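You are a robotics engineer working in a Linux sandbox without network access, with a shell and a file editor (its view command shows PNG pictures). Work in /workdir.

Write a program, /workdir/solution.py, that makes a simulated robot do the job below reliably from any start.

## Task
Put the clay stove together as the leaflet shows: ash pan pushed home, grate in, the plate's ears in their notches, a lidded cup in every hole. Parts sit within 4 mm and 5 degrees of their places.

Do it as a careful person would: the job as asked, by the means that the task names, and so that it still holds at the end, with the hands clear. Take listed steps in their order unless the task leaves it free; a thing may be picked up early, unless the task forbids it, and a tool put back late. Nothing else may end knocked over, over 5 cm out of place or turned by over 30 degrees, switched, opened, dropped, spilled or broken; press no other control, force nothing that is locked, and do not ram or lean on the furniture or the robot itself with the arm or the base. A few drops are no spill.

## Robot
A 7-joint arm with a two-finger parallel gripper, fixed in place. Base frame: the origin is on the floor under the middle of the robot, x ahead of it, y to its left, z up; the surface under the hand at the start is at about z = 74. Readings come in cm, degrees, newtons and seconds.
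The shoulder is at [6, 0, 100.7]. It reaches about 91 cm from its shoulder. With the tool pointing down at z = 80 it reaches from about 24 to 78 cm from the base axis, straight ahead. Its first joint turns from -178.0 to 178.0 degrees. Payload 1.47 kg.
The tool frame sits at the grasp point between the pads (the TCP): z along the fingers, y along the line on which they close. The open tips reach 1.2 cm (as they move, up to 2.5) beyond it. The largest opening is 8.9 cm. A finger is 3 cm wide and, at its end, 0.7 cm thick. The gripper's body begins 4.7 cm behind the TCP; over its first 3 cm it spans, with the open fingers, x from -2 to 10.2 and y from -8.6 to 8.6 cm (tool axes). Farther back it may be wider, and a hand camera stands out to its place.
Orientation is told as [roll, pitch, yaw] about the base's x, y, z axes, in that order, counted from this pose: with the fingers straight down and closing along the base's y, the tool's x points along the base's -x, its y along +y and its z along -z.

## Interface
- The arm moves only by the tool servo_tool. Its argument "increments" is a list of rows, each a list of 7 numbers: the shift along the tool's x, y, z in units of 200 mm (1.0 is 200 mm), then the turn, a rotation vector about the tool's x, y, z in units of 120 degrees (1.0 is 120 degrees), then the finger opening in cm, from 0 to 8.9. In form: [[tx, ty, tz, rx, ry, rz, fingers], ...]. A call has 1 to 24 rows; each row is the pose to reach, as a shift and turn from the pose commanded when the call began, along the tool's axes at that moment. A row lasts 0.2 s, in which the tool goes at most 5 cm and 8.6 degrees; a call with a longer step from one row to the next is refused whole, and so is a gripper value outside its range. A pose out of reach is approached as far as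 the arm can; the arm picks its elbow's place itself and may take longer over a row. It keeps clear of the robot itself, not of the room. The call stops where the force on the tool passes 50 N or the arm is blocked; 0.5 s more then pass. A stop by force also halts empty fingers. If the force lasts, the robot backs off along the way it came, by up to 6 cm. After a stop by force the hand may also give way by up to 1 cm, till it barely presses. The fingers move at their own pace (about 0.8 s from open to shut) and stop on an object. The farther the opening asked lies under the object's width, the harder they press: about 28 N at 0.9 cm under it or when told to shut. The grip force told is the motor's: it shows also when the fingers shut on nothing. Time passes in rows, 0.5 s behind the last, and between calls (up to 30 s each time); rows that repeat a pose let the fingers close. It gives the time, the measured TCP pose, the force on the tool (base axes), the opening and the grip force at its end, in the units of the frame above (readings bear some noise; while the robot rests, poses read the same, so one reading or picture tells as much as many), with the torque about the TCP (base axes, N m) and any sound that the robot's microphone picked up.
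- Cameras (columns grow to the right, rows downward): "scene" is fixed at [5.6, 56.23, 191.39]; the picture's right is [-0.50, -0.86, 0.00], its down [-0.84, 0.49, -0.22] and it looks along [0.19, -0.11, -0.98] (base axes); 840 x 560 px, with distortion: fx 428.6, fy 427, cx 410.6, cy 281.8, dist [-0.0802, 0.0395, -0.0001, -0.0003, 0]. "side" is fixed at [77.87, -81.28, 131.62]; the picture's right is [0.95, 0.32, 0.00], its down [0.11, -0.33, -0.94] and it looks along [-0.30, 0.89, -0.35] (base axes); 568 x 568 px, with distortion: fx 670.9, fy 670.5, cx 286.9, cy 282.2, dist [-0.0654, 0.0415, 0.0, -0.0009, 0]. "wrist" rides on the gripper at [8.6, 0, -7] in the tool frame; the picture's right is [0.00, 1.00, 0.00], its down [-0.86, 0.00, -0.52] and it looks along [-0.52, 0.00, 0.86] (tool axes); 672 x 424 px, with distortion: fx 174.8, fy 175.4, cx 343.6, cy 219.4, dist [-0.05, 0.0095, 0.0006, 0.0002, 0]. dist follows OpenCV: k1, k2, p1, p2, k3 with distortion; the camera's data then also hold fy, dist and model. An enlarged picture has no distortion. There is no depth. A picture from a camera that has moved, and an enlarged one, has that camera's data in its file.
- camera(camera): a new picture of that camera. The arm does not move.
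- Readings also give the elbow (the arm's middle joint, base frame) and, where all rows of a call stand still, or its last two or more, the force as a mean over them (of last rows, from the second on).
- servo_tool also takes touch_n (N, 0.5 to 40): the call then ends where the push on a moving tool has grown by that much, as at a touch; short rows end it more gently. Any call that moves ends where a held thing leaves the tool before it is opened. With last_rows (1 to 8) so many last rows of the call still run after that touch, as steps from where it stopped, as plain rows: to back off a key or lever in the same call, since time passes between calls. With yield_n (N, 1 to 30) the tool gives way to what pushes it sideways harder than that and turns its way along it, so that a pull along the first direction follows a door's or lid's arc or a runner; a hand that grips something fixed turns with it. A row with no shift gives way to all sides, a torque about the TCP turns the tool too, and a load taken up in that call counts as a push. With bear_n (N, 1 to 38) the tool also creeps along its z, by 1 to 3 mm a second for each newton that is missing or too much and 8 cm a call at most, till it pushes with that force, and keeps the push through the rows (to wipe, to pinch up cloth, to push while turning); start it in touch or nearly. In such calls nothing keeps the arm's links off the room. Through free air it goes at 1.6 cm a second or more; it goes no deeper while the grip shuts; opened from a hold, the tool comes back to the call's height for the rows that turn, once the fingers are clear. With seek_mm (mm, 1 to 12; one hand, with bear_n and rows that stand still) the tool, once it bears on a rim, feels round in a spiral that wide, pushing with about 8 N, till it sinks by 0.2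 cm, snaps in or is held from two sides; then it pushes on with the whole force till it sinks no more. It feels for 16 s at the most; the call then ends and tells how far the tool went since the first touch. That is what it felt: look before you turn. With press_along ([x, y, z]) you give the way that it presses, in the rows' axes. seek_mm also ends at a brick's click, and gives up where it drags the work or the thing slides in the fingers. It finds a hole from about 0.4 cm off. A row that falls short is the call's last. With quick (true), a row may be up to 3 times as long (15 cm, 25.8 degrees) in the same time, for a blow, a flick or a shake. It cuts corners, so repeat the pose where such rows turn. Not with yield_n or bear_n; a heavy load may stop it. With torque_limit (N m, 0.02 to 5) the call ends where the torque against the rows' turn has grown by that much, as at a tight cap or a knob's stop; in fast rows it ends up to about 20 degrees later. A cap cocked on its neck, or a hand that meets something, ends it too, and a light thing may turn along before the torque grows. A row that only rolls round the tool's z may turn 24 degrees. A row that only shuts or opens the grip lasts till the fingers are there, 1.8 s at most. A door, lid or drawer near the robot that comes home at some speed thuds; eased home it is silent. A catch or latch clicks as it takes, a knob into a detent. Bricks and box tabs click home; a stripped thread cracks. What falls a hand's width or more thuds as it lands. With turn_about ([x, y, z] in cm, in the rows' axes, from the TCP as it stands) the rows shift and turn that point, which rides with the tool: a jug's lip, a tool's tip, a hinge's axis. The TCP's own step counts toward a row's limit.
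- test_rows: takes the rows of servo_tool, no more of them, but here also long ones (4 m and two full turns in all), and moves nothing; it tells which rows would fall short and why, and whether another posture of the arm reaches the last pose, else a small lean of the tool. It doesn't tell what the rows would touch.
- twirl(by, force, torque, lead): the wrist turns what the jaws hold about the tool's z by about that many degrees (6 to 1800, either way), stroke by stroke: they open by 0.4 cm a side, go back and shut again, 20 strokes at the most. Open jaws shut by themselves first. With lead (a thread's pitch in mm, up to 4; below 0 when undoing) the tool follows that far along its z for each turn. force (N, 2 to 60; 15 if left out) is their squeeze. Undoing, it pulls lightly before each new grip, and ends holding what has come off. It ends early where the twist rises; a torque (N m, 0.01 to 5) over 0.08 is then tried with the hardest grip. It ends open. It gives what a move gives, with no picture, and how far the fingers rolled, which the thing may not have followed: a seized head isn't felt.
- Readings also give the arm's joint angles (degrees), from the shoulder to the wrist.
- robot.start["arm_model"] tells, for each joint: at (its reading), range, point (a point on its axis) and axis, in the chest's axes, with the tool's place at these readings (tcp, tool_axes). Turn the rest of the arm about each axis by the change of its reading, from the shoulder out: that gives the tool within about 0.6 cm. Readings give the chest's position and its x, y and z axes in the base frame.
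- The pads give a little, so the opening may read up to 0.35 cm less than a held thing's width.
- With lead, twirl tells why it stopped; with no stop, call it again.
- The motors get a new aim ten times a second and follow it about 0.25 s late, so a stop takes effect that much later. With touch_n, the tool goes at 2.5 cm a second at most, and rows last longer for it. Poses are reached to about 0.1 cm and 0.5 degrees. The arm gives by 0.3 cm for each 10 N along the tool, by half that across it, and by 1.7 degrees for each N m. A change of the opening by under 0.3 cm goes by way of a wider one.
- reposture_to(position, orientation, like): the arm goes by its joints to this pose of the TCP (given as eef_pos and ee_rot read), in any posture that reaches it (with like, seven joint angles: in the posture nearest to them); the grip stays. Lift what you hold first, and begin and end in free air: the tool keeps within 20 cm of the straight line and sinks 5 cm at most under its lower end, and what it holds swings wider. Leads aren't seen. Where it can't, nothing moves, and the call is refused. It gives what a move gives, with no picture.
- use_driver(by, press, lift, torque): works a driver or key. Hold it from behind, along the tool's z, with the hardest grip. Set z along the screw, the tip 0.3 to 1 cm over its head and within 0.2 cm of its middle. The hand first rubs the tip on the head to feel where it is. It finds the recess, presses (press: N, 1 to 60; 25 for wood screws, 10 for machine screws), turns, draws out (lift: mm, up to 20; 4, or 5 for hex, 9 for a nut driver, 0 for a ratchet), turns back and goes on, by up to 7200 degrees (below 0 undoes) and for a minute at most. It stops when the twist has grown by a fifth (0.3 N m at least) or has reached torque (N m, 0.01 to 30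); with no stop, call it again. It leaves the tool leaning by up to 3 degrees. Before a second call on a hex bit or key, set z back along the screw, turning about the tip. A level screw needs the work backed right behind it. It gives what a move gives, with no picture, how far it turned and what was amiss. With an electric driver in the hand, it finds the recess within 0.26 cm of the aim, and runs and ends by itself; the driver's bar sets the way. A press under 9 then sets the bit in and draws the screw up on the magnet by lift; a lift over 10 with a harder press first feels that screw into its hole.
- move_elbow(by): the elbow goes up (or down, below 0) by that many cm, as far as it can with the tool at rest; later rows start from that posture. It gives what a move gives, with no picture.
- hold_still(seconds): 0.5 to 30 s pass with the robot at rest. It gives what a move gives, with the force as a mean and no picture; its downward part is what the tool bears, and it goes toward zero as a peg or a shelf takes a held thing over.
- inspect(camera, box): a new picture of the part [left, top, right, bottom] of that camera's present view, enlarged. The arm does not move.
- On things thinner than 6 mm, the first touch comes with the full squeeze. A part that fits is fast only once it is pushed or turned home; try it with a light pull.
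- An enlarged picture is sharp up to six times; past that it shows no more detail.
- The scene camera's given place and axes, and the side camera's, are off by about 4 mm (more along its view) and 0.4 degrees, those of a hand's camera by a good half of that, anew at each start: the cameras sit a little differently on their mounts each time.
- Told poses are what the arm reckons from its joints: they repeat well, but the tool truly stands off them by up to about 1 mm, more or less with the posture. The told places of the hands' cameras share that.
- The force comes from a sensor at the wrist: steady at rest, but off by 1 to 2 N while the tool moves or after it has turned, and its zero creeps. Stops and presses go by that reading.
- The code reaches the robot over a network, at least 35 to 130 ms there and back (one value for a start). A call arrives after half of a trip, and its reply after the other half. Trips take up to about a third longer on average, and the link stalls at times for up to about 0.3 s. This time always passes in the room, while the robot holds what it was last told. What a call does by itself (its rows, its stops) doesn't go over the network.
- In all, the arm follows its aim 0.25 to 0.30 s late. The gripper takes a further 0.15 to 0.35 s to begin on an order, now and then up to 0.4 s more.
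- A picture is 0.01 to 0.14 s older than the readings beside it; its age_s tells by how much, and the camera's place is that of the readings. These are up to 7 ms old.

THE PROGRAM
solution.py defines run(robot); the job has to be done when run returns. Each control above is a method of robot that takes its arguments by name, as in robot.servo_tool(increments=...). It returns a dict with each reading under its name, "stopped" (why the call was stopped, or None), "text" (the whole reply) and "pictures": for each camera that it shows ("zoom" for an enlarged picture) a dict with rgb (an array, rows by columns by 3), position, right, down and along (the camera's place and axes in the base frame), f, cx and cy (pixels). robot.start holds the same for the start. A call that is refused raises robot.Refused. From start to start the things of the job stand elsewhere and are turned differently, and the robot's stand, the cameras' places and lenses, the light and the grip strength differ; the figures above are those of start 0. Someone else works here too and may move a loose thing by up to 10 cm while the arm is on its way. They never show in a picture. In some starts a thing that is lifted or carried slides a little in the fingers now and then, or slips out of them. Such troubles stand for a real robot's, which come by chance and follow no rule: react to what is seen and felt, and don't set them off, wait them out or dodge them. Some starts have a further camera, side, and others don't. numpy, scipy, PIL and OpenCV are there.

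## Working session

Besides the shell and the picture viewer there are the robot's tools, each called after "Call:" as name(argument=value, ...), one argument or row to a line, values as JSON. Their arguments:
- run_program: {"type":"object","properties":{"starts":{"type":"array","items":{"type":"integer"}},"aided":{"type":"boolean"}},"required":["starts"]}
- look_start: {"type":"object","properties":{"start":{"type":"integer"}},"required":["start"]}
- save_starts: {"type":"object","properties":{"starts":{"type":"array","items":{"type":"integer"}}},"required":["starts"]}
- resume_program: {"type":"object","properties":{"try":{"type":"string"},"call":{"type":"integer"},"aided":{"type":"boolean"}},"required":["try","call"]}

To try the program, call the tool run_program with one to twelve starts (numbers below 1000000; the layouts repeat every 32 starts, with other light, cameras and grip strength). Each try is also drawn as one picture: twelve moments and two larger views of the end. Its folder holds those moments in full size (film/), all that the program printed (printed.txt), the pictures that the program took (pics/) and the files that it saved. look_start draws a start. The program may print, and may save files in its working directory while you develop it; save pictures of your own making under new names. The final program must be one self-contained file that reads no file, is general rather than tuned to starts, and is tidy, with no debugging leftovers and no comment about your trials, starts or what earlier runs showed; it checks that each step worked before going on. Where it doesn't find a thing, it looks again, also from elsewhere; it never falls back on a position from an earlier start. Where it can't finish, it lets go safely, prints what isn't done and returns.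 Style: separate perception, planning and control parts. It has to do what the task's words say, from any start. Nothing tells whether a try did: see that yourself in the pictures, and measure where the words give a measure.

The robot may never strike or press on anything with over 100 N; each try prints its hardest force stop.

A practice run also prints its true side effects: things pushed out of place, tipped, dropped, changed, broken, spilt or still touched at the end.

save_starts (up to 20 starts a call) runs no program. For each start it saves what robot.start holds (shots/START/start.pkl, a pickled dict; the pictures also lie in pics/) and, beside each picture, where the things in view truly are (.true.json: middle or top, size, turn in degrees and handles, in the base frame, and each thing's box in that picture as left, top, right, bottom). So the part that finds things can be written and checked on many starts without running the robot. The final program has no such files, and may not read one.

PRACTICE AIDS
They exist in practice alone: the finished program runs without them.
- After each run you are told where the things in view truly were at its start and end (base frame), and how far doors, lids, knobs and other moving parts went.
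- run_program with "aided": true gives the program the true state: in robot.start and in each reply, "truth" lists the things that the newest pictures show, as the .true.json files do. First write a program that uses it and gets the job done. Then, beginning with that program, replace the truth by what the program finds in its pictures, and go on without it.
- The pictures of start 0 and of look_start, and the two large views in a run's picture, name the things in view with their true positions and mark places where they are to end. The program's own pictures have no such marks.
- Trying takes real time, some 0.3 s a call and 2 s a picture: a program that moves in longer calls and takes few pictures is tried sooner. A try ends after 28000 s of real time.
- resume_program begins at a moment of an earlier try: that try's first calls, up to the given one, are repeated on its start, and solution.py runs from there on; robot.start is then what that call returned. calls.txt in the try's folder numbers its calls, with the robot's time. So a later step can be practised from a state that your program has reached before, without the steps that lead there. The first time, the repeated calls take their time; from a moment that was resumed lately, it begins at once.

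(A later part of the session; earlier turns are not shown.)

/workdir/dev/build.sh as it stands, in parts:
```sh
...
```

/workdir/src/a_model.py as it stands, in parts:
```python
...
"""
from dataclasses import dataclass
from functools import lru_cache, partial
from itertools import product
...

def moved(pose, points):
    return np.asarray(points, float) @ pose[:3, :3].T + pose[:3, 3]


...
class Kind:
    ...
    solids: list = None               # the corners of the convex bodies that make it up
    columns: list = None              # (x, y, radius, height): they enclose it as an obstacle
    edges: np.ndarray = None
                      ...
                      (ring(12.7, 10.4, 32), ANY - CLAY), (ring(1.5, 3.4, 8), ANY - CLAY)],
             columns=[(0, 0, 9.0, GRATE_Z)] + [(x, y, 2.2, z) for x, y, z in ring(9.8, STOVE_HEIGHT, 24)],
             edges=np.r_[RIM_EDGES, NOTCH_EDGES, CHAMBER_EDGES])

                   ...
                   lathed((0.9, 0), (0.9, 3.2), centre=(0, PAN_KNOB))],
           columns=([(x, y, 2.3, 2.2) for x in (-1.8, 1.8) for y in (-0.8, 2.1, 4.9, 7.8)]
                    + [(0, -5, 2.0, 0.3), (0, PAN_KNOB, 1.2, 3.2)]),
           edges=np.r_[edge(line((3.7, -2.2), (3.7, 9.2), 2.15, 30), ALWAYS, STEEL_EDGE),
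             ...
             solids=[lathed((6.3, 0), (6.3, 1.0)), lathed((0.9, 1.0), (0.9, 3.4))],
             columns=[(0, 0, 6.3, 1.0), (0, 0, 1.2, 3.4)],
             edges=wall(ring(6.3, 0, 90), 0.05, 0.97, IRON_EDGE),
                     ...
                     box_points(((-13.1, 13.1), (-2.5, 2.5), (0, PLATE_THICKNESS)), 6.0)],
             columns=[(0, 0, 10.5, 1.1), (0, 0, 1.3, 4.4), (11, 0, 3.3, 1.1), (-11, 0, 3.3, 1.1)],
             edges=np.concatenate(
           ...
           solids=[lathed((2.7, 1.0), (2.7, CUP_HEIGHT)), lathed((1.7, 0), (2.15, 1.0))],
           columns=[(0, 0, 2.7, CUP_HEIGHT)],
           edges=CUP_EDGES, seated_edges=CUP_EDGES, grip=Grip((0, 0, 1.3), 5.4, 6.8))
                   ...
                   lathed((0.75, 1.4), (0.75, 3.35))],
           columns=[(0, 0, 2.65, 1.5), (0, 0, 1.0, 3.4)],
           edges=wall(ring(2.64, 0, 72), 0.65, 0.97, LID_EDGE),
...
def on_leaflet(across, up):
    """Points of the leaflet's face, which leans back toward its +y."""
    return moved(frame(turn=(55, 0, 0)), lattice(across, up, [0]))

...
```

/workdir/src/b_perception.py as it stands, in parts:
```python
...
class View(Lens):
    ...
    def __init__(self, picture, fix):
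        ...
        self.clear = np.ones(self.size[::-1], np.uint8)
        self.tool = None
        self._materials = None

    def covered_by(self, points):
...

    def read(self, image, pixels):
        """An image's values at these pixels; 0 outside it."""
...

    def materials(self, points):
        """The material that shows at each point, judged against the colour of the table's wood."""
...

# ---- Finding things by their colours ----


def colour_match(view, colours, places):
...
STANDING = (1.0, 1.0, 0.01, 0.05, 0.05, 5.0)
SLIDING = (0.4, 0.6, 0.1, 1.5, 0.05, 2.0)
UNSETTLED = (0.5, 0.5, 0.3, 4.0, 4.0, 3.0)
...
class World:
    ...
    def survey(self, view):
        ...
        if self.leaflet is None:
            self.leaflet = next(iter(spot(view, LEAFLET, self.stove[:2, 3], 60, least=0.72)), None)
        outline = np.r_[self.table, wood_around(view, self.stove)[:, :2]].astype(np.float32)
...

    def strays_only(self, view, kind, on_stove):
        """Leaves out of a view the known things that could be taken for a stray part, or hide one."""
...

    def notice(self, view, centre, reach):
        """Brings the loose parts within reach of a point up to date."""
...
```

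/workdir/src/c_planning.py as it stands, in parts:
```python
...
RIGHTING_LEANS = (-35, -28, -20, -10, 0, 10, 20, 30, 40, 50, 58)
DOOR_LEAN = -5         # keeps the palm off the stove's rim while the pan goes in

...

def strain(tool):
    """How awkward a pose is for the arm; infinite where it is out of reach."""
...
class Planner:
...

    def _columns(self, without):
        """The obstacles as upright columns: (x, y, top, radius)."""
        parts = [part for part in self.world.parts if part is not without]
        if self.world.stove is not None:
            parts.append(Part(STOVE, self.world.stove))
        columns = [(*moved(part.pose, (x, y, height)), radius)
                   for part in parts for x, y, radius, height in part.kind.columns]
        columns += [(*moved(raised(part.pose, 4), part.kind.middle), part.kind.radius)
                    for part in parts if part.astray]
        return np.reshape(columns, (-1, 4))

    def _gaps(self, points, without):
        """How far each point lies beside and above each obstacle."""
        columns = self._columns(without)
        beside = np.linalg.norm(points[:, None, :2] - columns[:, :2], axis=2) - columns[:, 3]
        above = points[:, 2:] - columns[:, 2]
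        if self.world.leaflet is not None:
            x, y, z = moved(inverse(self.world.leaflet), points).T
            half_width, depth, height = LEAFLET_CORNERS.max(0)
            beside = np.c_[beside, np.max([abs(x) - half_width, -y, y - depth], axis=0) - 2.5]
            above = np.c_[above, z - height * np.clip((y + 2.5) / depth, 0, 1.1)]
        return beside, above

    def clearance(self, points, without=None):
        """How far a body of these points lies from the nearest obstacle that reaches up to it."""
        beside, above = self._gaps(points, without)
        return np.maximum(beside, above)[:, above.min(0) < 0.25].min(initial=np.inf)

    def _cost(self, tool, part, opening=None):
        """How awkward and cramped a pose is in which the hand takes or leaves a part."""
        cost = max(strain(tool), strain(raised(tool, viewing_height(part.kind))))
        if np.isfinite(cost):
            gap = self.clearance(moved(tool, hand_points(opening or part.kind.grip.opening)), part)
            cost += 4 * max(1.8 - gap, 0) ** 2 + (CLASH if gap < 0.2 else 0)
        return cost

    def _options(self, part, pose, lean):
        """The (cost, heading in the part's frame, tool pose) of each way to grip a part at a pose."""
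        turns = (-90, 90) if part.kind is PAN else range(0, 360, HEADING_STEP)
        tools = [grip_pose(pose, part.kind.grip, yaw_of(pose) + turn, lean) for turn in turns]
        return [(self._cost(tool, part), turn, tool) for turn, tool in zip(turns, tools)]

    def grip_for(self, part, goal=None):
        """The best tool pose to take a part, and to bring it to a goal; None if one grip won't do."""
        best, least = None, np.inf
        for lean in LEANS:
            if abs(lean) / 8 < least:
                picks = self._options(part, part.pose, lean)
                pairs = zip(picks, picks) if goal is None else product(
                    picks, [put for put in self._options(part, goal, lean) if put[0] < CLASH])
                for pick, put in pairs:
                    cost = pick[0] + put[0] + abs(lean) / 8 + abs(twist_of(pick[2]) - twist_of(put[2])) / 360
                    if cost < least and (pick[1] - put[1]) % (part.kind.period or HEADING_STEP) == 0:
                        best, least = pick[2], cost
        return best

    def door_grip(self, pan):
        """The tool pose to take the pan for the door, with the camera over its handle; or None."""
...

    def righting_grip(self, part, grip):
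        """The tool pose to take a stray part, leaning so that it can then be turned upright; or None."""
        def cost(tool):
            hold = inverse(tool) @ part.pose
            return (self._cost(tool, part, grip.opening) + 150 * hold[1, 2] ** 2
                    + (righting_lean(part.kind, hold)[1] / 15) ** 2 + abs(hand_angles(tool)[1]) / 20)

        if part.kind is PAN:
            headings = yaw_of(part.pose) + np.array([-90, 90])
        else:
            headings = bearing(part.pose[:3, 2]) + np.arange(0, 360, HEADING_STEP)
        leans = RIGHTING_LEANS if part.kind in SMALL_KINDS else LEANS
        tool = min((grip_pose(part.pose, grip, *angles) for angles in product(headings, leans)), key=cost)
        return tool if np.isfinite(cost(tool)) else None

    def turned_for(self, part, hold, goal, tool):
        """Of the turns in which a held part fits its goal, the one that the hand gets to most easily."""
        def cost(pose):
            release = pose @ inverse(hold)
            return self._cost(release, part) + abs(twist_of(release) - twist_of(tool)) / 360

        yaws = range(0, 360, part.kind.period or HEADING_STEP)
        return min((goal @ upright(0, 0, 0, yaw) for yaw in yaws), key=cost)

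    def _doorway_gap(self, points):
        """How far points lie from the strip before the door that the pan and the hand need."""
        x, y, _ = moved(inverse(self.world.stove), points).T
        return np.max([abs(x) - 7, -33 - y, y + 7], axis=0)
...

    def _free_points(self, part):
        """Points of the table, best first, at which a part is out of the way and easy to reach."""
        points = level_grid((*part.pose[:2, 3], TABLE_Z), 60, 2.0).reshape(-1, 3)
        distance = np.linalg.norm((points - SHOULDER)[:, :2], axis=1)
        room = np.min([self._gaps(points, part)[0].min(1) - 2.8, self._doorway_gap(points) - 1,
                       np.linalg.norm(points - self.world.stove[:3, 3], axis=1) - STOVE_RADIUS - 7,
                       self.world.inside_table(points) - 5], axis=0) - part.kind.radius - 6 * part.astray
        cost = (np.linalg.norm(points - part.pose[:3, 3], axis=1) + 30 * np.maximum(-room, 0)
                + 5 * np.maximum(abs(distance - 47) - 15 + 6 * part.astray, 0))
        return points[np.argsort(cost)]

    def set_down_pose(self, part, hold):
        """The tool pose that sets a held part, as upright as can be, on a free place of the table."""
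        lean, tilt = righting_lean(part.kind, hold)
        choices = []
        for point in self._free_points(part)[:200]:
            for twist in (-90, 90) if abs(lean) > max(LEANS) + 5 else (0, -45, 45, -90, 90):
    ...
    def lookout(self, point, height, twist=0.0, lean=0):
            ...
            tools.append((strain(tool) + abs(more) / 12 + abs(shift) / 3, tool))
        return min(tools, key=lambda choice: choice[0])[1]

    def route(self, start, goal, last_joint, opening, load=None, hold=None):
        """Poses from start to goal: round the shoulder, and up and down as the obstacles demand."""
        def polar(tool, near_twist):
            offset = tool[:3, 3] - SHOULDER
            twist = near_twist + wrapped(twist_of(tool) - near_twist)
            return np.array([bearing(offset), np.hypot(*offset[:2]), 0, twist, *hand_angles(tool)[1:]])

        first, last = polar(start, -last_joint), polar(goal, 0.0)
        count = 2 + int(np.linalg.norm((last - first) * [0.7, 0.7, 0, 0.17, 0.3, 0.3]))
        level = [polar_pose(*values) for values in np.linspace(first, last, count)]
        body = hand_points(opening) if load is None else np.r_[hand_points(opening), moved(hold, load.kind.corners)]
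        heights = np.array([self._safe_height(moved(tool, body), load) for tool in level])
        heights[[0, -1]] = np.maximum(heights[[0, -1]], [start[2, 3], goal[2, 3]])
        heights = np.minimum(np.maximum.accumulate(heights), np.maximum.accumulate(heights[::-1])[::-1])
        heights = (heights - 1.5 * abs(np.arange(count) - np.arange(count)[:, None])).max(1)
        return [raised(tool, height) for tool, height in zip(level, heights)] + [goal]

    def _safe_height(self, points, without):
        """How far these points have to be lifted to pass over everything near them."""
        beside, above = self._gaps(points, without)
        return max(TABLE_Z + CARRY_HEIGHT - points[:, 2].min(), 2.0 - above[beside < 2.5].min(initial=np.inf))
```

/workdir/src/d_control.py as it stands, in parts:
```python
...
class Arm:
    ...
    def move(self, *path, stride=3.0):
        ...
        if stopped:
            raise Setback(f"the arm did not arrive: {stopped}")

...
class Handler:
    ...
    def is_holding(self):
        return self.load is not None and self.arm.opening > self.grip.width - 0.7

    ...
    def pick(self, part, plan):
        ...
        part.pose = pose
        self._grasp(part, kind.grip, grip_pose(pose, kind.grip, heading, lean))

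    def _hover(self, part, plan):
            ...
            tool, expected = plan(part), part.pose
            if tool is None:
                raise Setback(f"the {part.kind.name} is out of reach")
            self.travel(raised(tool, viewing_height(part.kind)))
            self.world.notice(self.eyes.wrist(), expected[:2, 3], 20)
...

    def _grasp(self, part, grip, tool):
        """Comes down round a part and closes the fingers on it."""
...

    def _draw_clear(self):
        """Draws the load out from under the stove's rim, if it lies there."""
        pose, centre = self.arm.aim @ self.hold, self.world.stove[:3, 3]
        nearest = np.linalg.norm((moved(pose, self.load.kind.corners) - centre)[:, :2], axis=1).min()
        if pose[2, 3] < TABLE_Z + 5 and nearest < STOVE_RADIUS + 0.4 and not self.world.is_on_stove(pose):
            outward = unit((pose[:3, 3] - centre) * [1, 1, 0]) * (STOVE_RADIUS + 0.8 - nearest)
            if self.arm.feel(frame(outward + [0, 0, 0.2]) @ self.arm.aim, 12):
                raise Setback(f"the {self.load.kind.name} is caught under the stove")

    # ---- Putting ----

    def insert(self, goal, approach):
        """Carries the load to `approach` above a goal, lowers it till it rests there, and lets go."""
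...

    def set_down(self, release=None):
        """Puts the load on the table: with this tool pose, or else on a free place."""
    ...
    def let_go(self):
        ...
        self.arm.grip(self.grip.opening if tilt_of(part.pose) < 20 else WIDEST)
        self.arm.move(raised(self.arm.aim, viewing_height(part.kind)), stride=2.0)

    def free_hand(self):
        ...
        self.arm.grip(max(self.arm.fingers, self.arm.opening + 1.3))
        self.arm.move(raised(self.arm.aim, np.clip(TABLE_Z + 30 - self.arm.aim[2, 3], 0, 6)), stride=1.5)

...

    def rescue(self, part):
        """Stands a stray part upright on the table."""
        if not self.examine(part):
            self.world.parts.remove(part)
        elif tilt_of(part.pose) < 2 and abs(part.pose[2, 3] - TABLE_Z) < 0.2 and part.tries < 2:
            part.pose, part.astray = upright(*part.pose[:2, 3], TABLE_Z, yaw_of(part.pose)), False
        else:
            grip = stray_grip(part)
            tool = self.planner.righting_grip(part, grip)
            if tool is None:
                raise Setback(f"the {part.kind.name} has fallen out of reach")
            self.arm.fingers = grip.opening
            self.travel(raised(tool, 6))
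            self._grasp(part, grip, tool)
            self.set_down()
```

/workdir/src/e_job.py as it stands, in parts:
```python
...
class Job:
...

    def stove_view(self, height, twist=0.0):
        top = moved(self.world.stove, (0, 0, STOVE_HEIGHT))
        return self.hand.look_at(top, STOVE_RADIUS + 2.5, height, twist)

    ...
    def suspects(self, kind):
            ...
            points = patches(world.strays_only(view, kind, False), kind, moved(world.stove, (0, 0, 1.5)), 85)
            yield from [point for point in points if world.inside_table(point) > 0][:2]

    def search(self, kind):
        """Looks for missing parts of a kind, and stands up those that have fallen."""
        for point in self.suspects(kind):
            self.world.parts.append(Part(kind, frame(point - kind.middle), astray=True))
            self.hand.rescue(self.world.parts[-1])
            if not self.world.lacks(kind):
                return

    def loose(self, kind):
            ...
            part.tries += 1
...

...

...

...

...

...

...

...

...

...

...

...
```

View /workdir/view/m.jpg

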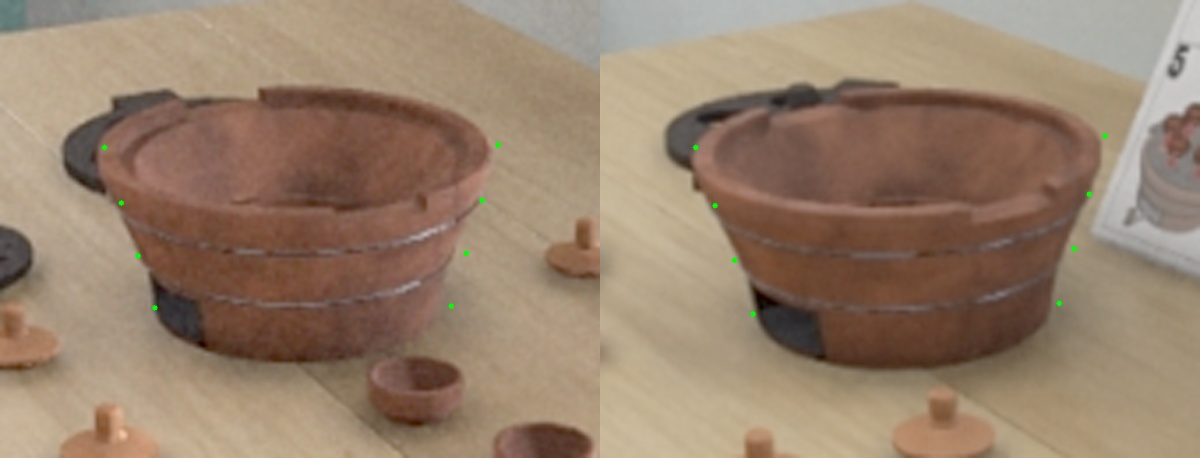

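```bash
cd /workdir; cp -r src dev/src_v2; cat > /tmp/e.py <<'E'
exec(open('/workdir/dev/ed.py').read())
# ---- model
sub('A','from dataclasses import dataclass\n','from dataclasses import dataclass, replace\n')
sub('A','''def moved(pose, points):''','''def backed(tool, distance):
    """A tool pose drawn back along the fingers."""
    return tool @ frame((0, 0, -distance))


def moved(pose, points):''')
sub('A',"# (x, y, radius, height): they enclose it as an obstacle","# (x, y, radius, bottom, top): they enclose it as an obstacle")
sub('A','''             columns=[(0, 0, 9.0, GRATE_Z)] + [(x, y, 2.2, z) for x, y, z in ring(9.8, STOVE_HEIGHT, 24)],
             edges=np.r_[RIM_EDGES, NOTCH_EDGES, CHAMBER_EDGES])''','''             columns=([(0, 0, 9.7, 0, GRATE_Z)] + [(x, y, 2.2, 4, z) for x, y, z in ring(8.8, 7, 24)]
                      + [(x, y, 2.2, 7, z) for x, y, z in ring(9.8, STOVE_HEIGHT, 24)]),
             edges=np.r_[RIM_EDGES, NOTCH_EDGES, CHAMBER_EDGES], seated_edges=np.r_[RIM_EDGES, NOTCH_EDGES])''')
sub('A','''[(x, y, 2.3, 2.2) for''','''[(x, y, 2.3, 0, 2.2) for''')
sub('A','[(0, -5, 2.0, 0.3), (0, PAN_KNOB, 1.2, 3.2)]','[(0, -5, 2.0, 0, 0.3), (0, PAN_KNOB, 1.2, 0, 3.2)]')
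sub('A','[(0, 0, 6.3, 1.0), (0, 0, 1.2, 3.4)]','[(0, 0, 6.3, 0, 1.0), (0, 0, 1.2, 0, 3.4)]')
sub('A','[(0, 0, 10.5, 1.1), (0, 0, 1.3, 4.4), (11, 0, 3.3, 1.1), (-11, 0, 3.3, 1.1)]','[(0, 0, 10.5, 0, 1.1), (0, 0, 1.3, 0, 4.4), (11, 0, 3.3, 0, 1.1), (-11, 0, 3.3, 0, 1.1)]')
sub('A','[(0, 0, 2.7, CUP_HEIGHT)]','[(0, 0, 2.7, 0, CUP_HEIGHT)]')
sub('A','[(0, 0, 2.65, 1.5), (0, 0, 1.0, 3.4)]','[(0, 0, 2.65, 0, 1.5), (0, 0, 1.0, 0, 3.4)]')
sub('A','frame(turn=(55, 0, 0))','frame(turn=(60, 0, 0))')

# ---- perception
sub('B','''    def read(self, image, pixels):''','''    def hide_part(self, kind, pose):
        for solid in kind.solids:
            self.hide(moved(pose, solid + 0.3 * unit(solid - solid.mean(0))))

    def read(self, image, pixels):''')
sub('B','''        self.tool = None
        self._materials = None
''','''        self.tool = None
''')
span('B','    def materials(self, points):','\n\n# ---- Finding things by','''    @cached_property
    def material(self):
        """The material that each pixel shows, judged against the colour of the table's wood."""
        red, yellow, _ = cv2.split(self.colour)
        woody = (red > 0.04) & (red < 0.34) & (yellow > 0.18) & (yellow > red - 0.04) & (self.clear > 0)
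        wood = np.median(self.colour[woody] if woody.any() else self.colour.reshape(-1, 3), axis=0)
        red, yellow, bright = cv2.split(self.colour - wood)
        return np.select([red > 0.13, (bright < -0.5) & (yellow < -0.1), red + yellow < -0.27],
                         [CLAY, BLACK, GREY], WOOD).astype(np.uint8)

    def materials(self, points):
        """The material that shows at each point; 0 where it is out of sight."""
        return self.read(self.material * self.clear, self.project(points))
''')
sub('A','from functools import lru_cache, partial','from functools import cached_property, lru_cache, partial')
span('B','    def strays_only(self','    def notice(self','''    def _hide_dark_clay(self, view):
        """Leaves out of a view the clay that is no yellower than the stove's; lids stay."""
        rim = moved(self.stove, ring(11.2, STOVE_HEIGHT, 60))
        rim, yellow = rim[view.materials(rim) == CLAY], view.colour[..., 1]
        if len(rim):
            dark = yellow < np.median(view.read(yellow, view.project(rim))) + 0.085
            view.clear[(view.material == CLAY) & dark] = 0

    def strays_only(self, view, kind, on_stove):
        """Leaves out of a view the known things that could be taken for a stray part, or hide one."""
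        if not on_stove:
            self.table_only(view)
        elif kind is LID:
            self._hide_dark_clay(view)
        elif kind is CUP:
            plate = view.covered_by(moved(self.stove, lathed((10.3, STOVE_HEIGHT))))
            view.clear[view.covered_by(self._stove_body()) & ~plate] = 0
        for part in self.parts:
            if not part.astray and (part.kind is kind or not (on_stove and part.seated)):
                view.hide_part(part.kind, part.pose)
        return view

    def follow_stove(self, view):
        """Sees whether the stove has been moved, and with it all that sits in it."""
        before = self.stove
        if measure([view], STOVE.seated_edges, before, SEATED)[1] > 0.4:
            return
        fits = [measure([view], STOVE.seated_edges, upright(*pose[:3, 3], yaw_of(before) + turn), reach=1.0)
                for pose in spot(view, STOVE, before[:2, 3], 14, least=0.75) for turn in range(-30, 31, 6)]
        pose, share = max(fits, key=lambda fit: fit[1], default=(before, 0))
        if share > 0.5:
            self.stove = pose
            for part in self.parts:
                if part.seated:
                    part.pose = pose @ inverse(before) @ part.pose

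''')
sub('B','''SLIDING = (''','''SEATED = (0.2, 0.2, 0.01, 0.05, 0.05, 1.5)
SLIDING = (''')

# ---- planning
sub('C','''DOOR_LEAN =''','''STANDOFF = 9.0         # from this far the fingers go straight at a stray part
ELBOW_ROOM = 13.0      # the free space that a stray part may need round it
DOOR_LEAN =''')
sub('C','''def strain(tool):''','''def within_reach(tool, limit=63.0):
    """A tool pose, drawn toward the shoulder if the arm is too short for it."""
    inward = unit((SHOULDER - tool[:3, 3]) * [1, 1, 0])
    for _ in range(3):
        tool = frame(inward * max(wrist_distance(tool) - limit, 0)) @ tool
    return tool


def strain(tool):''')
span('C','    def _columns(self','    def _options(self','''    def _columns(self, without):
        """The obstacles as upright columns: (x, y, top, bottom, radius)."""
        parts = [part for part in self.world.parts if part is not without]
        if self.world.stove is not None:
            parts.append(Part(STOVE, self.world.stove))
        columns = [(*moved(part.pose, (x, y, top)), part.pose[2, 3] + bottom, radius)
                   for part in parts for x, y, radius, bottom, top in part.kind.columns]
        columns += [(*moved(raised(part.pose, 4), part.kind.middle), TABLE_Z, part.kind.radius)
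                    for part in parts if part.astray]
        return np.reshape(columns, (-1, 5))

    def _gaps(self, points, without):
        """How far each point lies beside, above and below each obstacle."""
        columns = self._columns(without)
        beside = np.linalg.norm(points[:, None, :2] - columns[:, :2], axis=2) - columns[:, 4]
        above, below = points[:, 2:] - columns[:, 2], columns[:, 3] - points[:, 2:]
        if self.world.leaflet is None:
            return beside, above, below
        x, y, z = moved(inverse(self.world.leaflet), points).T
        half_width, depth, height = LEAFLET_CORNERS.max(0)
        return (np.c_[beside, np.max([abs(x) - half_width, -y, y - 2 * depth], axis=0) - 2.0],
                np.c_[above, z - height * np.clip((y + 2.0) / depth, 0, 1.1)], np.c_[below, -z])

    def clearance(self, points, without=None, beneath=False):
        """How far a body of these points lies from the nearest obstacle that reaches up to it.

        Unless it may lie `beneath` an obstacle, the way up from it has to be free as well.
        """
        beside, above, below = self._gaps(points, without)
        gaps = np.maximum(beside, np.maximum(above, below) if beneath else above)
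        return gaps[:, above.min(0) < 0.25].min(initial=np.inf)

    def _cost(self, tool, part, opening=None, beneath=False):
        """How awkward and cramped a pose is in which the hand takes or leaves a part."""
        cost = max(strain(tool), strain(raised(tool, viewing_height(part.kind))))
        if np.isfinite(cost):
            gap = self.clearance(moved(tool, hand_points(opening or part.kind.grip.opening)), part, beneath)
            cost += 4 * max(1.8 - gap, 0) ** 2 + (CLASH if gap < 0.2 else 0)
        return cost

''')
span('C','    def _options(self','    def door_grip(self','''    def _options(self, part, pose, lean):
        """The (cost, heading in the part's frame, tool pose) of each free way to grip a part at a pose."""
        turns = (-90, 90) if part.kind is PAN else range(0, 360, HEADING_STEP)
        tools = [grip_pose(pose, part.kind.grip, yaw_of(pose) + turn, lean) for turn in turns]
        options = [(self._cost(tool, part), turn, tool) for turn, tool in zip(turns, tools)]
        return [option for option in options if option[0] < CLASH]

    def grip_for(self, part, goal=None):
        """The best tool pose to take a part, and to bring it to a goal; None if one grip won't do."""
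        best, least = None, np.inf
        for lean in LEANS:
            if abs(lean) / 8 < least:
                picks = self._options(part, part.pose, lean)
                pairs = zip(picks, picks) if goal is None else product(picks, self._options(part, goal, lean))
                for pick, put in pairs:
                    cost = pick[0] + put[0] + abs(lean) / 8 + abs(twist_of(pick[2]) - twist_of(put[2])) / 360
                    if cost < least and (pick[1] - put[1]) % (part.kind.period or HEADING_STEP) == 0:
                        best, least = pick[2], cost
        return best

''')
span('C','    def righting_grip(self','    def turned_for(self','''    def righting_grip(self, part, grip):
        """The tool pose to take a stray part, leaning so that it can then be turned upright; or None."""
        def cost(tool):
            effort = (self._cost(tool, part, grip.opening, beneath=True)
                      + self._cost(backed(tool, STANDOFF), part, grip.opening))
            if effort >= CLASH:
                return np.inf
            hold = inverse(tool) @ part.pose
            return (effort + 150 * hold[1, 2] ** 2 + (righting_lean(part.kind, hold)[1] / 15) ** 2
                    + abs(hand_angles(tool)[1]) / 20)

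        if part.kind is PAN:
            headings = yaw_of(part.pose) + np.array([-90, 90])
        else:
            headings = bearing(part.pose[:3, 2]) + np.arange(0, 360, HEADING_STEP)
        leans = RIGHTING_LEANS if part.kind in SMALL_KINDS else LEANS
        tool = min((grip_pose(part.pose, grip, *angles) for angles in product(headings, leans)), key=cost)
        return tool if np.isfinite(cost(tool)) else None

    def crowding(self, stray):
        """The standing part that hems in a stray part most, or None."""
        def gap(part):
            return np.linalg.norm(moved(part.pose, part.kind.corners) - stray.pose[:3, 3], axis=1).min()

        return min((part for part in self.world.standing() if gap(part) < ELBOW_ROOM - 2), key=gap, default=None)

''')
span('C','    def _free_points(self','    def set_down_pose(self','''    def _free_points(self, part):
        """Points of the table, best first, at which a part is out of the way and easy to reach."""
        def distance(centre):
            return np.linalg.norm(points[:, :2] - centre[:2], axis=1)

        points = level_grid((*part.pose[:2, 3], TABLE_Z), 60, 2.0).reshape(-1, 3)
        gaps = [self._gaps(points, part)[0].min(1) - 2.8, self._doorway_gap(points) - 1,
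                distance(self.world.stove[:, 3]) - STOVE_RADIUS - 7, self.world.inside_table(points) - 5]
        gaps += [distance(other.pose[:, 3]) - ELBOW_ROOM
                 for other in self.world.parts if other.astray and other is not part]
        spare = 6 if part.astray else 0
        cost = (distance(part.pose[:, 3]) + 30 * np.maximum(part.kind.radius + spare - np.min(gaps, axis=0), 0)
                + 5 * np.maximum(abs(distance(SHOULDER) - 47) - 15 + spare, 0))
        return points[np.argsort(cost)]

''')
span('C','    def route(self','    def _safe_height(self','''    def route(self, start, goal, last_joint, opening, load=None, hold=None):
        """Poses from start to goal: round the shoulder, and up and down as the obstacles demand."""
        def polar(tool, near_twist):
            offset = tool[:3, 3] - SHOULDER
            twist = near_twist + wrapped(twist_of(tool) - near_twist)
            return np.array([bearing(offset), np.hypot(*offset[:2]), z, twist, *hand_angles(tool)[1:]])

        z = min(start[2, 3], goal[2, 3])
        first, last = polar(start, -last_joint), polar(goal, 0.0)
        count = 2 + int(np.linalg.norm((last - first) * [0.7, 0.7, 0, 0.17, 0.3, 0.3]))
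        level = [polar_pose(*values) for values in np.linspace(first, last, count)]
        level[1:-1] = [within_reach(tool, 62.0) for tool in level[1:-1]]
        body = hand_points(opening) if load is None else np.r_[hand_points(opening), moved(hold, load.kind.corners)]
        heights = np.array([self._safe_height(moved(tool, body), load) for tool in level])
        heights[[0, -1]] = np.maximum(heights[[0, -1]], [start[2, 3] - z, goal[2, 3] - z])
        heights = np.minimum(np.maximum.accumulate(heights), np.maximum.accumulate(heights[::-1])[::-1])
        heights = (heights - 1.5 * abs(np.arange(count) - np.arange(count)[:, None])).max(1)
        return [within_reach(raised(tool, height), 64.0) for tool, height in zip(level, heights)] + [goal]

''')
sub('C','''        beside, above = self._gaps(points, without)
        return max(''','''        beside, above, _ = self._gaps(points, without)
        return max(''')
sub('C','''        return min(tools, key=lambda choice: choice[0])[1]''','''        return within_reach(min(tools, key=lambda choice: choice[0])[1])''')

# ---- control
sub('D','''raise Setback(f"the arm did not arrive: {stopped}")''','''raise Setback("the arm did not arrive: " + stopped.partition(";")[0])''')
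sub('D','''self.arm.opening > self.grip.width - 0.7''','''self.arm.opening > self.arm.fingers + 0.6''')
sub('D','''        self._grasp(part, kind.grip, grip_pose(pose, kind.grip, heading, lean))
''','''        tool = grip_pose(pose, kind.grip, heading, lean)
        self.arm.move(raised(tool, 3.6), stride=2.0)
        self._grasp(part, kind.grip, tool)

    def move_aside(self, part):
        """Brings a standing part to a place where it is out of the way and easy to reach."""
        self.pick(part, self.planner.grip_for)
        self.set_down()
''')
sub('D','''            if tool is None:
                raise Setback(f"the {part.kind.name} is out of reach")''','''            if tool is None:
                part.astray = self.planner.grip_for(part) is None
                raise Setback(f"the {part.kind.name} is hard to reach")''')
span('D','    def _grasp(self','    def _draw_clear(self','''    def _grasp(self, part, grip, tool, slack=0.5):
        """Brings the fingers round a part and closes them; its width may be off by `slack`."""
        if self.arm.feel(tool, 6) and difference(self.arm.pose, tool) > 0.45:
            part.tries += 1
            raise Setback(f"the fingers met something on the way to the {part.kind.name}")
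        self.arm.grip(grip.width - slack - 0.8)
        if abs(self.arm.opening - grip.width) > slack:
            raise Setback(f"the fingers did not close on the {part.kind.name}")
        self.load, self.grip = part, replace(grip, width=round(self.arm.opening, 1))
        self.hold = squared(inverse(self.arm.pose) @ part.pose, grip)
        self._draw_clear()

''')
sub('D','''            part.tries += 1
            raise Setback(f"the fingers met''','''            raise Setback(f"the fingers met''')
span('D','    def _draw_clear(self','    # ---- Putting','''    def _draw_clear(self):
        """Draws the load out from under the stove's rim and the plate's ears, if it lies there."""
        outward = unit((self.arm.aim[:3, 3] - self.world.stove[:3, 3]) * [1, 1, 0])
        way = self.planner.way_out(self.arm.aim, moved(self.hold, self.load.kind.corners), outward, self.load)
        if way.any() and self.arm.feel(frame(way + [0, 0, 0.2]) @ self.arm.aim, 12):
            raise Setback(f"the {self.load.kind.name} is caught under the stove")

''')
sub('C','''    def _safe_height(self''','''    def way_out(self, tool, body, direction, without=None):
        """The shift along a direction after which nothing overhangs a body that rides with the tool."""
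        for length in np.arange(0, 15, 0.5):
            beside, _, below = self._gaps(moved(tool, body) + length * direction, without)
            if not ((beside < 0.5) & (below > 1.0)).any():
                break
        return length * direction

    def _safe_height(self''')
span('D','    def insert(self','    def set_down(self','''    def _drift(self, bearer, goal):
        """Looks past the load at the part that is to bear it; gives the move that this part has made."""
        if bearer is None:
            return np.eye(4)
        view = self.eyes.close_up(moved(goal, ring(self.load.kind.radius + 2.5, 0.8)))
        view.hide_part(self.load.kind, self.arm.pose @ self.hold)
        for part in self.world.of(self.load.kind, seated=True):
            view.hide_part(part.kind, part.pose)
        pose, share = measure([view], bearer.kind.seated_edges, bearer.pose, SEATED, 0.4)
        return pose @ inverse(bearer.pose) if share > 0.5 else np.eye(4)

    def insert(self, goal, approach, bearer=None):
        """Carries the load to `approach` above a goal, lowers it till it rests there, and lets go.

        Gives the goal as it was last seen.
        """
        planned = self.planner.turned_for(self.load, self.hold, goal, self.arm.aim)
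        self.travel(raised(planned @ inverse(self.hold), approach))
        for nudge in [(0, 0, 0), (0, 0, 0), *ring(0.25, 0, 4)]:
            self.look_at_load()
            goal = self._drift(bearer, planned) @ planned
            release = frame(nudge) @ goal @ inverse(self.hold)
            self.arm.move(raised(release, approach))
            touched = (self.arm.feel(raised(release, 1.3), 4)
                       or self.arm.feel(raised(release, -0.8), 8, stride=0.18))
            self.check_load()
            if not touched:
                raise Setback(f"nothing bears the {self.load.kind.name}")
            if self.arm.pose[2, 3] - release[2, 3] < 0.35:
                self.let_go()
                return goal
            self.arm.move(raised(release, approach), stride=1.0)
        raise Setback(f"the {self.load.kind.name} did not go down")

''')
sub('D','''        self.arm.move(raised(self.arm.aim, viewing_height(part.kind)), stride=2.0)
''','''        self._rise(viewing_height(part.kind))

    def _rise(self, height):
        """Lifts the empty hand, after drawing it back if it lies under something."""
        tool = self.arm.aim
        tool = frame(self.planner.way_out(tool, hand_points(self.arm.fingers), -tool[:3, 2])) @ tool
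        self.arm.move(tool, within_reach(raised(tool, height), 64.0), stride=2.0)
''')
sub('D','''        self.arm.move(raised(self.arm.aim, np.clip(TABLE_Z + 30 - self.arm.aim[2, 3], 0, 6)), stride=1.5)''','''        self._rise(np.clip(TABLE_Z + 20 - self.arm.aim[2, 3], 0, 7))''')
span('D','    def rescue(self',None,'''    def rescue(self, part):
        """Stands a stray part upright on the table, where it is easy to take."""
        if not self.examine(part):
            self.world.parts.remove(part)
            return
        stands = tilt_of(part.pose) < 2 and abs(part.pose[2, 3] - TABLE_Z) < 0.2
        if stands and part.tries < 2 and self.planner.grip_for(part) is not None:
            part.pose, part.astray = upright(*part.pose[:2, 3], TABLE_Z, yaw_of(part.pose)), False
            return
        grip = stray_grip(part)
        tool, neighbour = self.planner.righting_grip(part, grip), self.planner.crowding(part)
        if tool is not None:
            self.arm.fingers = grip.opening
            self.travel(backed(tool, STANDOFF))
            self._grasp(part, grip, tool, slack=0.5 if grip is part.kind.grip else 4.5)
            self.set_down()
        elif neighbour is not None:
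            self.move_aside(neighbour)
            self.rescue(part)
        else:
            raise Setback(f"the {part.kind.name} lies where the hand cannot take it")
''')

# ---- job
sub('E','''            self.hand.pick(self.planner.in_doorway()[0], self.planner.grip_for)
            self.hand.set_down()''','''            self.hand.move_aside(self.planner.in_doorway()[0])''')
sub('E','''        hand.travel(tool_at(PAN_CLEAR, lift=3.5))
''','''        hover = tool_at(PAN_CLEAR - 1.7, lift=3.5)
        hand.travel(hover if np.isfinite(strain(hover)) else tool_at(PAN_CLEAR, lift=3.5))
''')
span('E','    def seat(self','    @staticmethod','''    def seat(self, kind, goal, bearer=None, approach=3.5):
        """Brings a part to its place in the stove and sees that it sits there."""
        part = self.loose(kind)
        if self.planner.grip_for(part, goal) is None:
            self.hand.move_aside(part)
        self.hand.pick(part, partial(self.planner.grip_for, goal=goal))
        goal = self.hand.insert(goal, approach, bearer)
        if not self.confirm(part, goal, [self.hand.close_up(kind, part.pose)]):
            raise Setback(f"the {kind.name} does not sit properly")

''')
span('E','    def seat_all(self','        views = [self.stove_view(14','''    def seat_all(self, kind, places):
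        """Fills these places (goal, bearer), the farthest first, then looks them over from two sides."""
        for goal, bearer in sorted(places, key=lambda place: -apart(place[0], frame(SHOULDER))):
            if all(apart(goal, part.pose) > 2 for part in self.world.of(kind, seated=True)):
                self.seat(kind, goal, bearer)
''')
span('E','    def fit_cups(self','    # ---- The whole','''    def fit_cups(self):
        plate = self.world.of(PLATE, seated=True)[0]
        self.seat_all(CUP, [(plate.pose @ upright(*hole, CUP_IN_PLATE), plate) for hole in HOLES])

    def fit_lids(self):
        self.seat_all(LID, [(raised(cup.pose, LID_ON_CUP), cup) for cup in self.world.of(CUP, seated=True)])

''')
span('E','    def recover(self','    def withdraw(self','''    def recover(self):
        """Frees the hand, and sees how things lie around it and whether the stove has stayed."""
        self.hand.free_hand()
        if self.world.stove is not None:
            self.world.notice(self.eyes.wrist(), self.arm.pose[:2, 3], 25)
            self.world.follow_stove(self.stove_view(16, margin=12))

''')
sub('E','''    def stove_view(self, height, twist=0.0):''','''    def stove_view(self, height, twist=0.0, margin=2.5):''')
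sub('E','STOVE_RADIUS + 2.5, height','STOVE_RADIUS + margin, height')
span('E','    def attempt(self','\n\ndef run(robot)','''    def attempt(self, name, step, tries=10):
        """Tries a step till it works, or fails so often without a further part going in; tells which."""
        failures = Counter()
        while max(failures.values(), default=0) < tries:
            try:
                if failures:
                    self.recover()
                step()
                return True
            except Setback as setback:
                print(f"{name}: {setback}")
                failures[sum(part.seated for part in self.world.parts)] += 1
        return False

    def run(self):
        steps = [("finding the parts", self.find_things), ("ash pan", self.fit_pan), ("grate", self.fit_grate),
                 ("mould plate", self.fit_plate), ("cups", self.fit_cups), ("lids", self.fit_lids)]
        while steps and self.attempt(*steps[0]):
            steps.pop(0)
        self.attempt("withdrawing", self.withdraw, 3)
        print("Not done: " + ", ".join(name for name, _ in steps) if steps else "The stove is put together.")
''')
sub('A','from dataclasses import','from collections import Counter\nfrom dataclasses import')
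sub('E','''            yield from [point for point in points if world.inside_table(point) > 0][:2]''','''            yield from [point for point in points
                        if world.inside_table(point) > 0 and np.linalg.norm(point - SHOULDER) < 88][:2]''')
span('E','    def search(self','    def loose(self','''    def search(self, kind):
        """Looks for missing parts of a kind, and stands up those that have fallen."""
        visited = []
        for point in self.suspects(kind):
            if all(np.linalg.norm(point - other) > 2.5 for other in visited):
                visited.append(point)
                self.world.parts.append(Part(kind, frame(point - kind.middle), astray=True))
                self.hand.rescue(self.world.parts[-1])
            if not self.world.lacks(kind):
                return

''')
E
python3 /tmp/e.py && dev/build.sh && cat > /tmp/l.py <<'E'
exec(open('dev/lib.py').read().split("if __name__")[0])
# follow_stove offline + leaflet
for r,i in (('015_start13',449),('015_start13',None),('015_start28',None)):
    R=load(r); st=[e for e in R['rec'] if e['kind']=='stove'][-1]; v=view(R,i or [e for e in R['rec'] if e['kind']=='stove'][0]['id'])
    for d in ((0,0,0),(0.5,0,0),(1,0,0),(3,-2,0),(7,7,20)):
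        w=World(np.array([6,0])); w.stove=st['pose']@upright(d[0],d[1],0,d[2]); s=measure([v],STOVE.seated_edges,w.stove,SEATED)[1]; t=time.time(); w.follow_stove(v)
        print(r,d,round(s,2),*offset(st['pose'],w.stove),round(time.time()-t,1))
E
python3 /tmp/l.py; python3 dev/t_survey.py | sed 's/.*\(miss.*\) leaf/\1/; s/tbl.*//' | awk '{print NR": "$0}' | grep -i "false\|none\| 0\.[78]" | cut -c1-150
```

```text
1834 solution.py
015_start13 (0, 0, 0) 0.8 [-0.  0.  0.] [-0. -0.  0.] 0.1
015_start13 (0.5, 0, 0) 0.8 [0.5 0.  0. ] [-0. -0.  0.] 0.1
015_start13 (1, 0, 0) 0.8 [ 1.  0. -0.] [-0. -0.  0.] 0.0
015_start13 (3, -2, 0) 0.07 [ 0.    0.   -0.01] [0.03 0.01 0.14] 0.7
015_start13 (7, 7, 20) 0.08 [ 0.    0.   -0.01] [0.03 0.01 0.14] 0.7
015_start13 (0, 0, 0) 0.9 [-0.  0.  0.] [-0. -0.  0.] 0.0
015_start13 (0.5, 0, 0) 0.9 [0.5 0.  0. ] [-0. -0.  0.] 0.1
015_start13 (1, 0, 0) 0.9 [ 1.  0. -0.] [-0. -0.  0.] 0.1
015_start13 (3, -2, 0) 0.04 [ 0.    0.   -0.01] [ 0.   -0.    0.01] 0.8
015_start13 (7, 7, 20) 0.02 [ 0.    0.   -0.01] [ 0.   -0.    0.01] 0.8
015_start28 (0, 0, 0) 0.86 [0. 0. 0.] [-0. -0.  0.] 0.1
015_start28 (0.5, 0, 0) 0.86 [0.5 0.  0. ] [-0. -0.  0.] 0.1
015_start28 (1, 0, 0) 0.86 [1. 0. 0.] [-0. -0.  0.] 0.1
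015_start28 (3, -2, 0) 0.05 [-0.    0.    0.01] [-0.01 -0.    0.01] 0.8
015_start28 (7, 7, 20) 0.06 [-0.    0.    0.01] [-0.01 -0.    0.01] 0.7
7: miss ['h pan', 'grate'] FALSE [('ash pan', array([27., 32.]))] ([17.5, 19.0], 4) 1.0 
12: miss ['p lid', 'e cup', 'p lid'] FALSE [('cup', array([64., 72.]))] ([38.0, 17.9], 5) 0.91 
33: miss ['h pan', 'e cup', 'p lid'] FALSE [('ash pan', array([ 49., -26.]))] ([31.4, 19.0], 1) 0.92 
47: miss ['h pan', 'p lid'] FALSE [('ash pan', array([62., 15.]))] ([21.2, 16.9], -5) 0.94 
53: miss ['h pan'] FALSE [('ash pan', array([72.,  5.]))] ([28.0, 37.6], -170) 0.82 
68: miss ['h pan', 'grate', 'p lid'] FALSE [('ash pan', array([43.,  1.]))] ([21.7, 17.2], 2) 0.97 
70: miss ['h pan', 'grate', 'p lid', 'e cup'] FALSE [('ash pan', array([42., -5.]))] ([21.9, 19.9], 8) 1.0 
```

```bash
cd /workdir; cat > /tmp/e.py <<'E'
exec(open('/workdir/dev/ed.py').read())
span('B','        before = self.stove\n','            self.stove = pose\n','''        before = self.stove
        fits = [measure([view], STOVE.seated_edges, before)]
        if fits[0][1] < 0.5:
            fits += [measure([view], STOVE.seated_edges, upright(*pose[:3, 3], yaw_of(before) + turn), reach=1.0)
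                     for pose in spot(view, STOVE, before[:2, 3], 14, least=0.75) for turn in range(-30, 31, 6)]
        pose, share = max(fits, key=lambda fit: fit[1])
        if share > 0.5 and apart(pose, before) > 0.4:
''')
E
python3 /tmp/e.py; cat > /tmp/l.py <<'E'
exec(open('dev/t_leaf.py').read().split("ims=[]")[0])
ims=[]
for i in range(75):
    s=pickle.load(open(f'shots/{i}/start.pkl','rb')); v=View(s['pictures']['scene'],np.eye(4)); v.rgb=s['pictures']['scene']['rgb']
    T=json.load(open(f'shots/{i}/pics/000_scene.true.json'))['things']; S=upright(*T[0]['centre'][:2],74,T[0]['yaw'])
    r,p,y=s['ee_rot']; P=hand_pose(s['eef_pos'],y-180,p,r)
    joints = [SHOULDER - [0, 0, 20], SHOULDER, np.array(s['elbow']), *moved(P, [(0, 0, -25), (2, 0, -5)])]
    for ends in zip(joints, joints[1:]): v.hide(np.vstack([end + ring(11, z) for end in ends for z in (-7, 7)]))
    L=next(iter(spot(v,LEAFLET,S[:2,3],60,least=0.72)),None)
    sc=L is not None and float(colour_match(v,LEAFLET.colours,np.array([[*L[:3,3],yaw_of(L)]]))[0])
    if sc<0.94:
        print(i,L is not None and ((inverse(S)@L)[:2,3],round(yaw_of(inverse(S)@L))),round(sc,2)); ims.append(crop(v,L,str(i)))
montage(ims[:10],'view/m.jpg',5,260)
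E
python3 /tmp/l.py
```

```text
17 (array([20.67, 17.51]), -7) 0.91
20 (array([32.28, 18.58]), 7) 0.93
38 (array([30.95, 19.26]), 4) 0.91
42 (array([30.7, 18.1]), 3) 0.88
44 (array([28.7 , 19.12]), 1) 0.9
57 (array([30.33, 16.97]), 8) 0.89
60 (array([37.74, 21.2 ]), -21) 0.8
64 (array([28.32, 16.51]), 3) 0.92
67 (array([27.21, 17.56]), 2) 0.94
```

View /workdir/view/m.jpg

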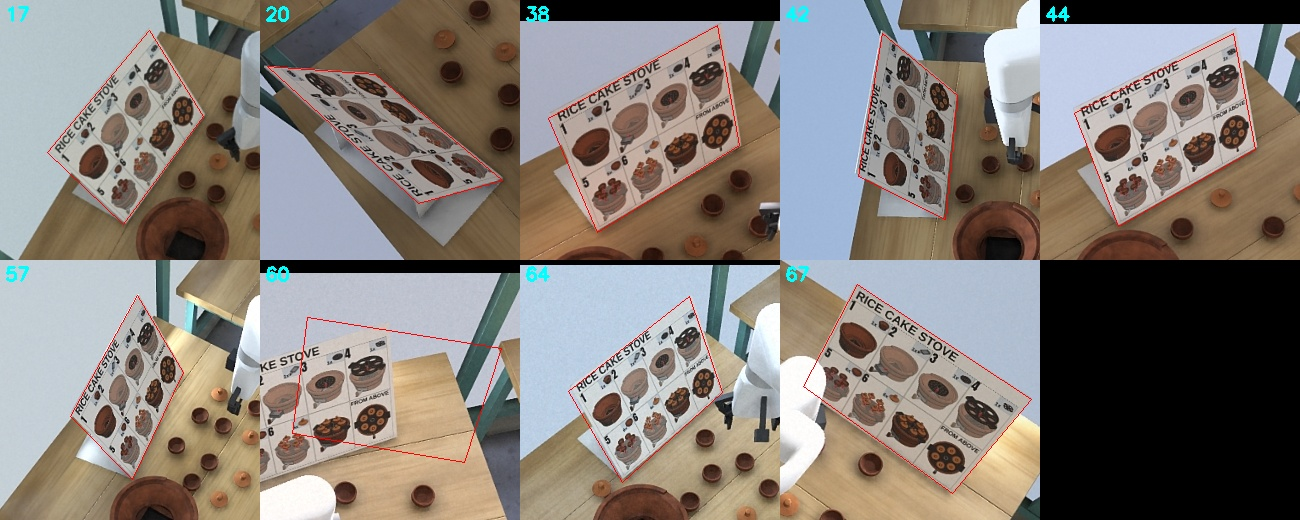

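```bash
cd /workdir; cat > /tmp/e.py <<'E'
exec(open('/workdir/dev/ed.py').read())
sub('B',', 60, least=0.72)',', 60)')
sub('C','y - 2 * depth]','y - depth]')
E
python3 /tmp/e.py; dev/build.sh
```

```text
1834 solution.py
```

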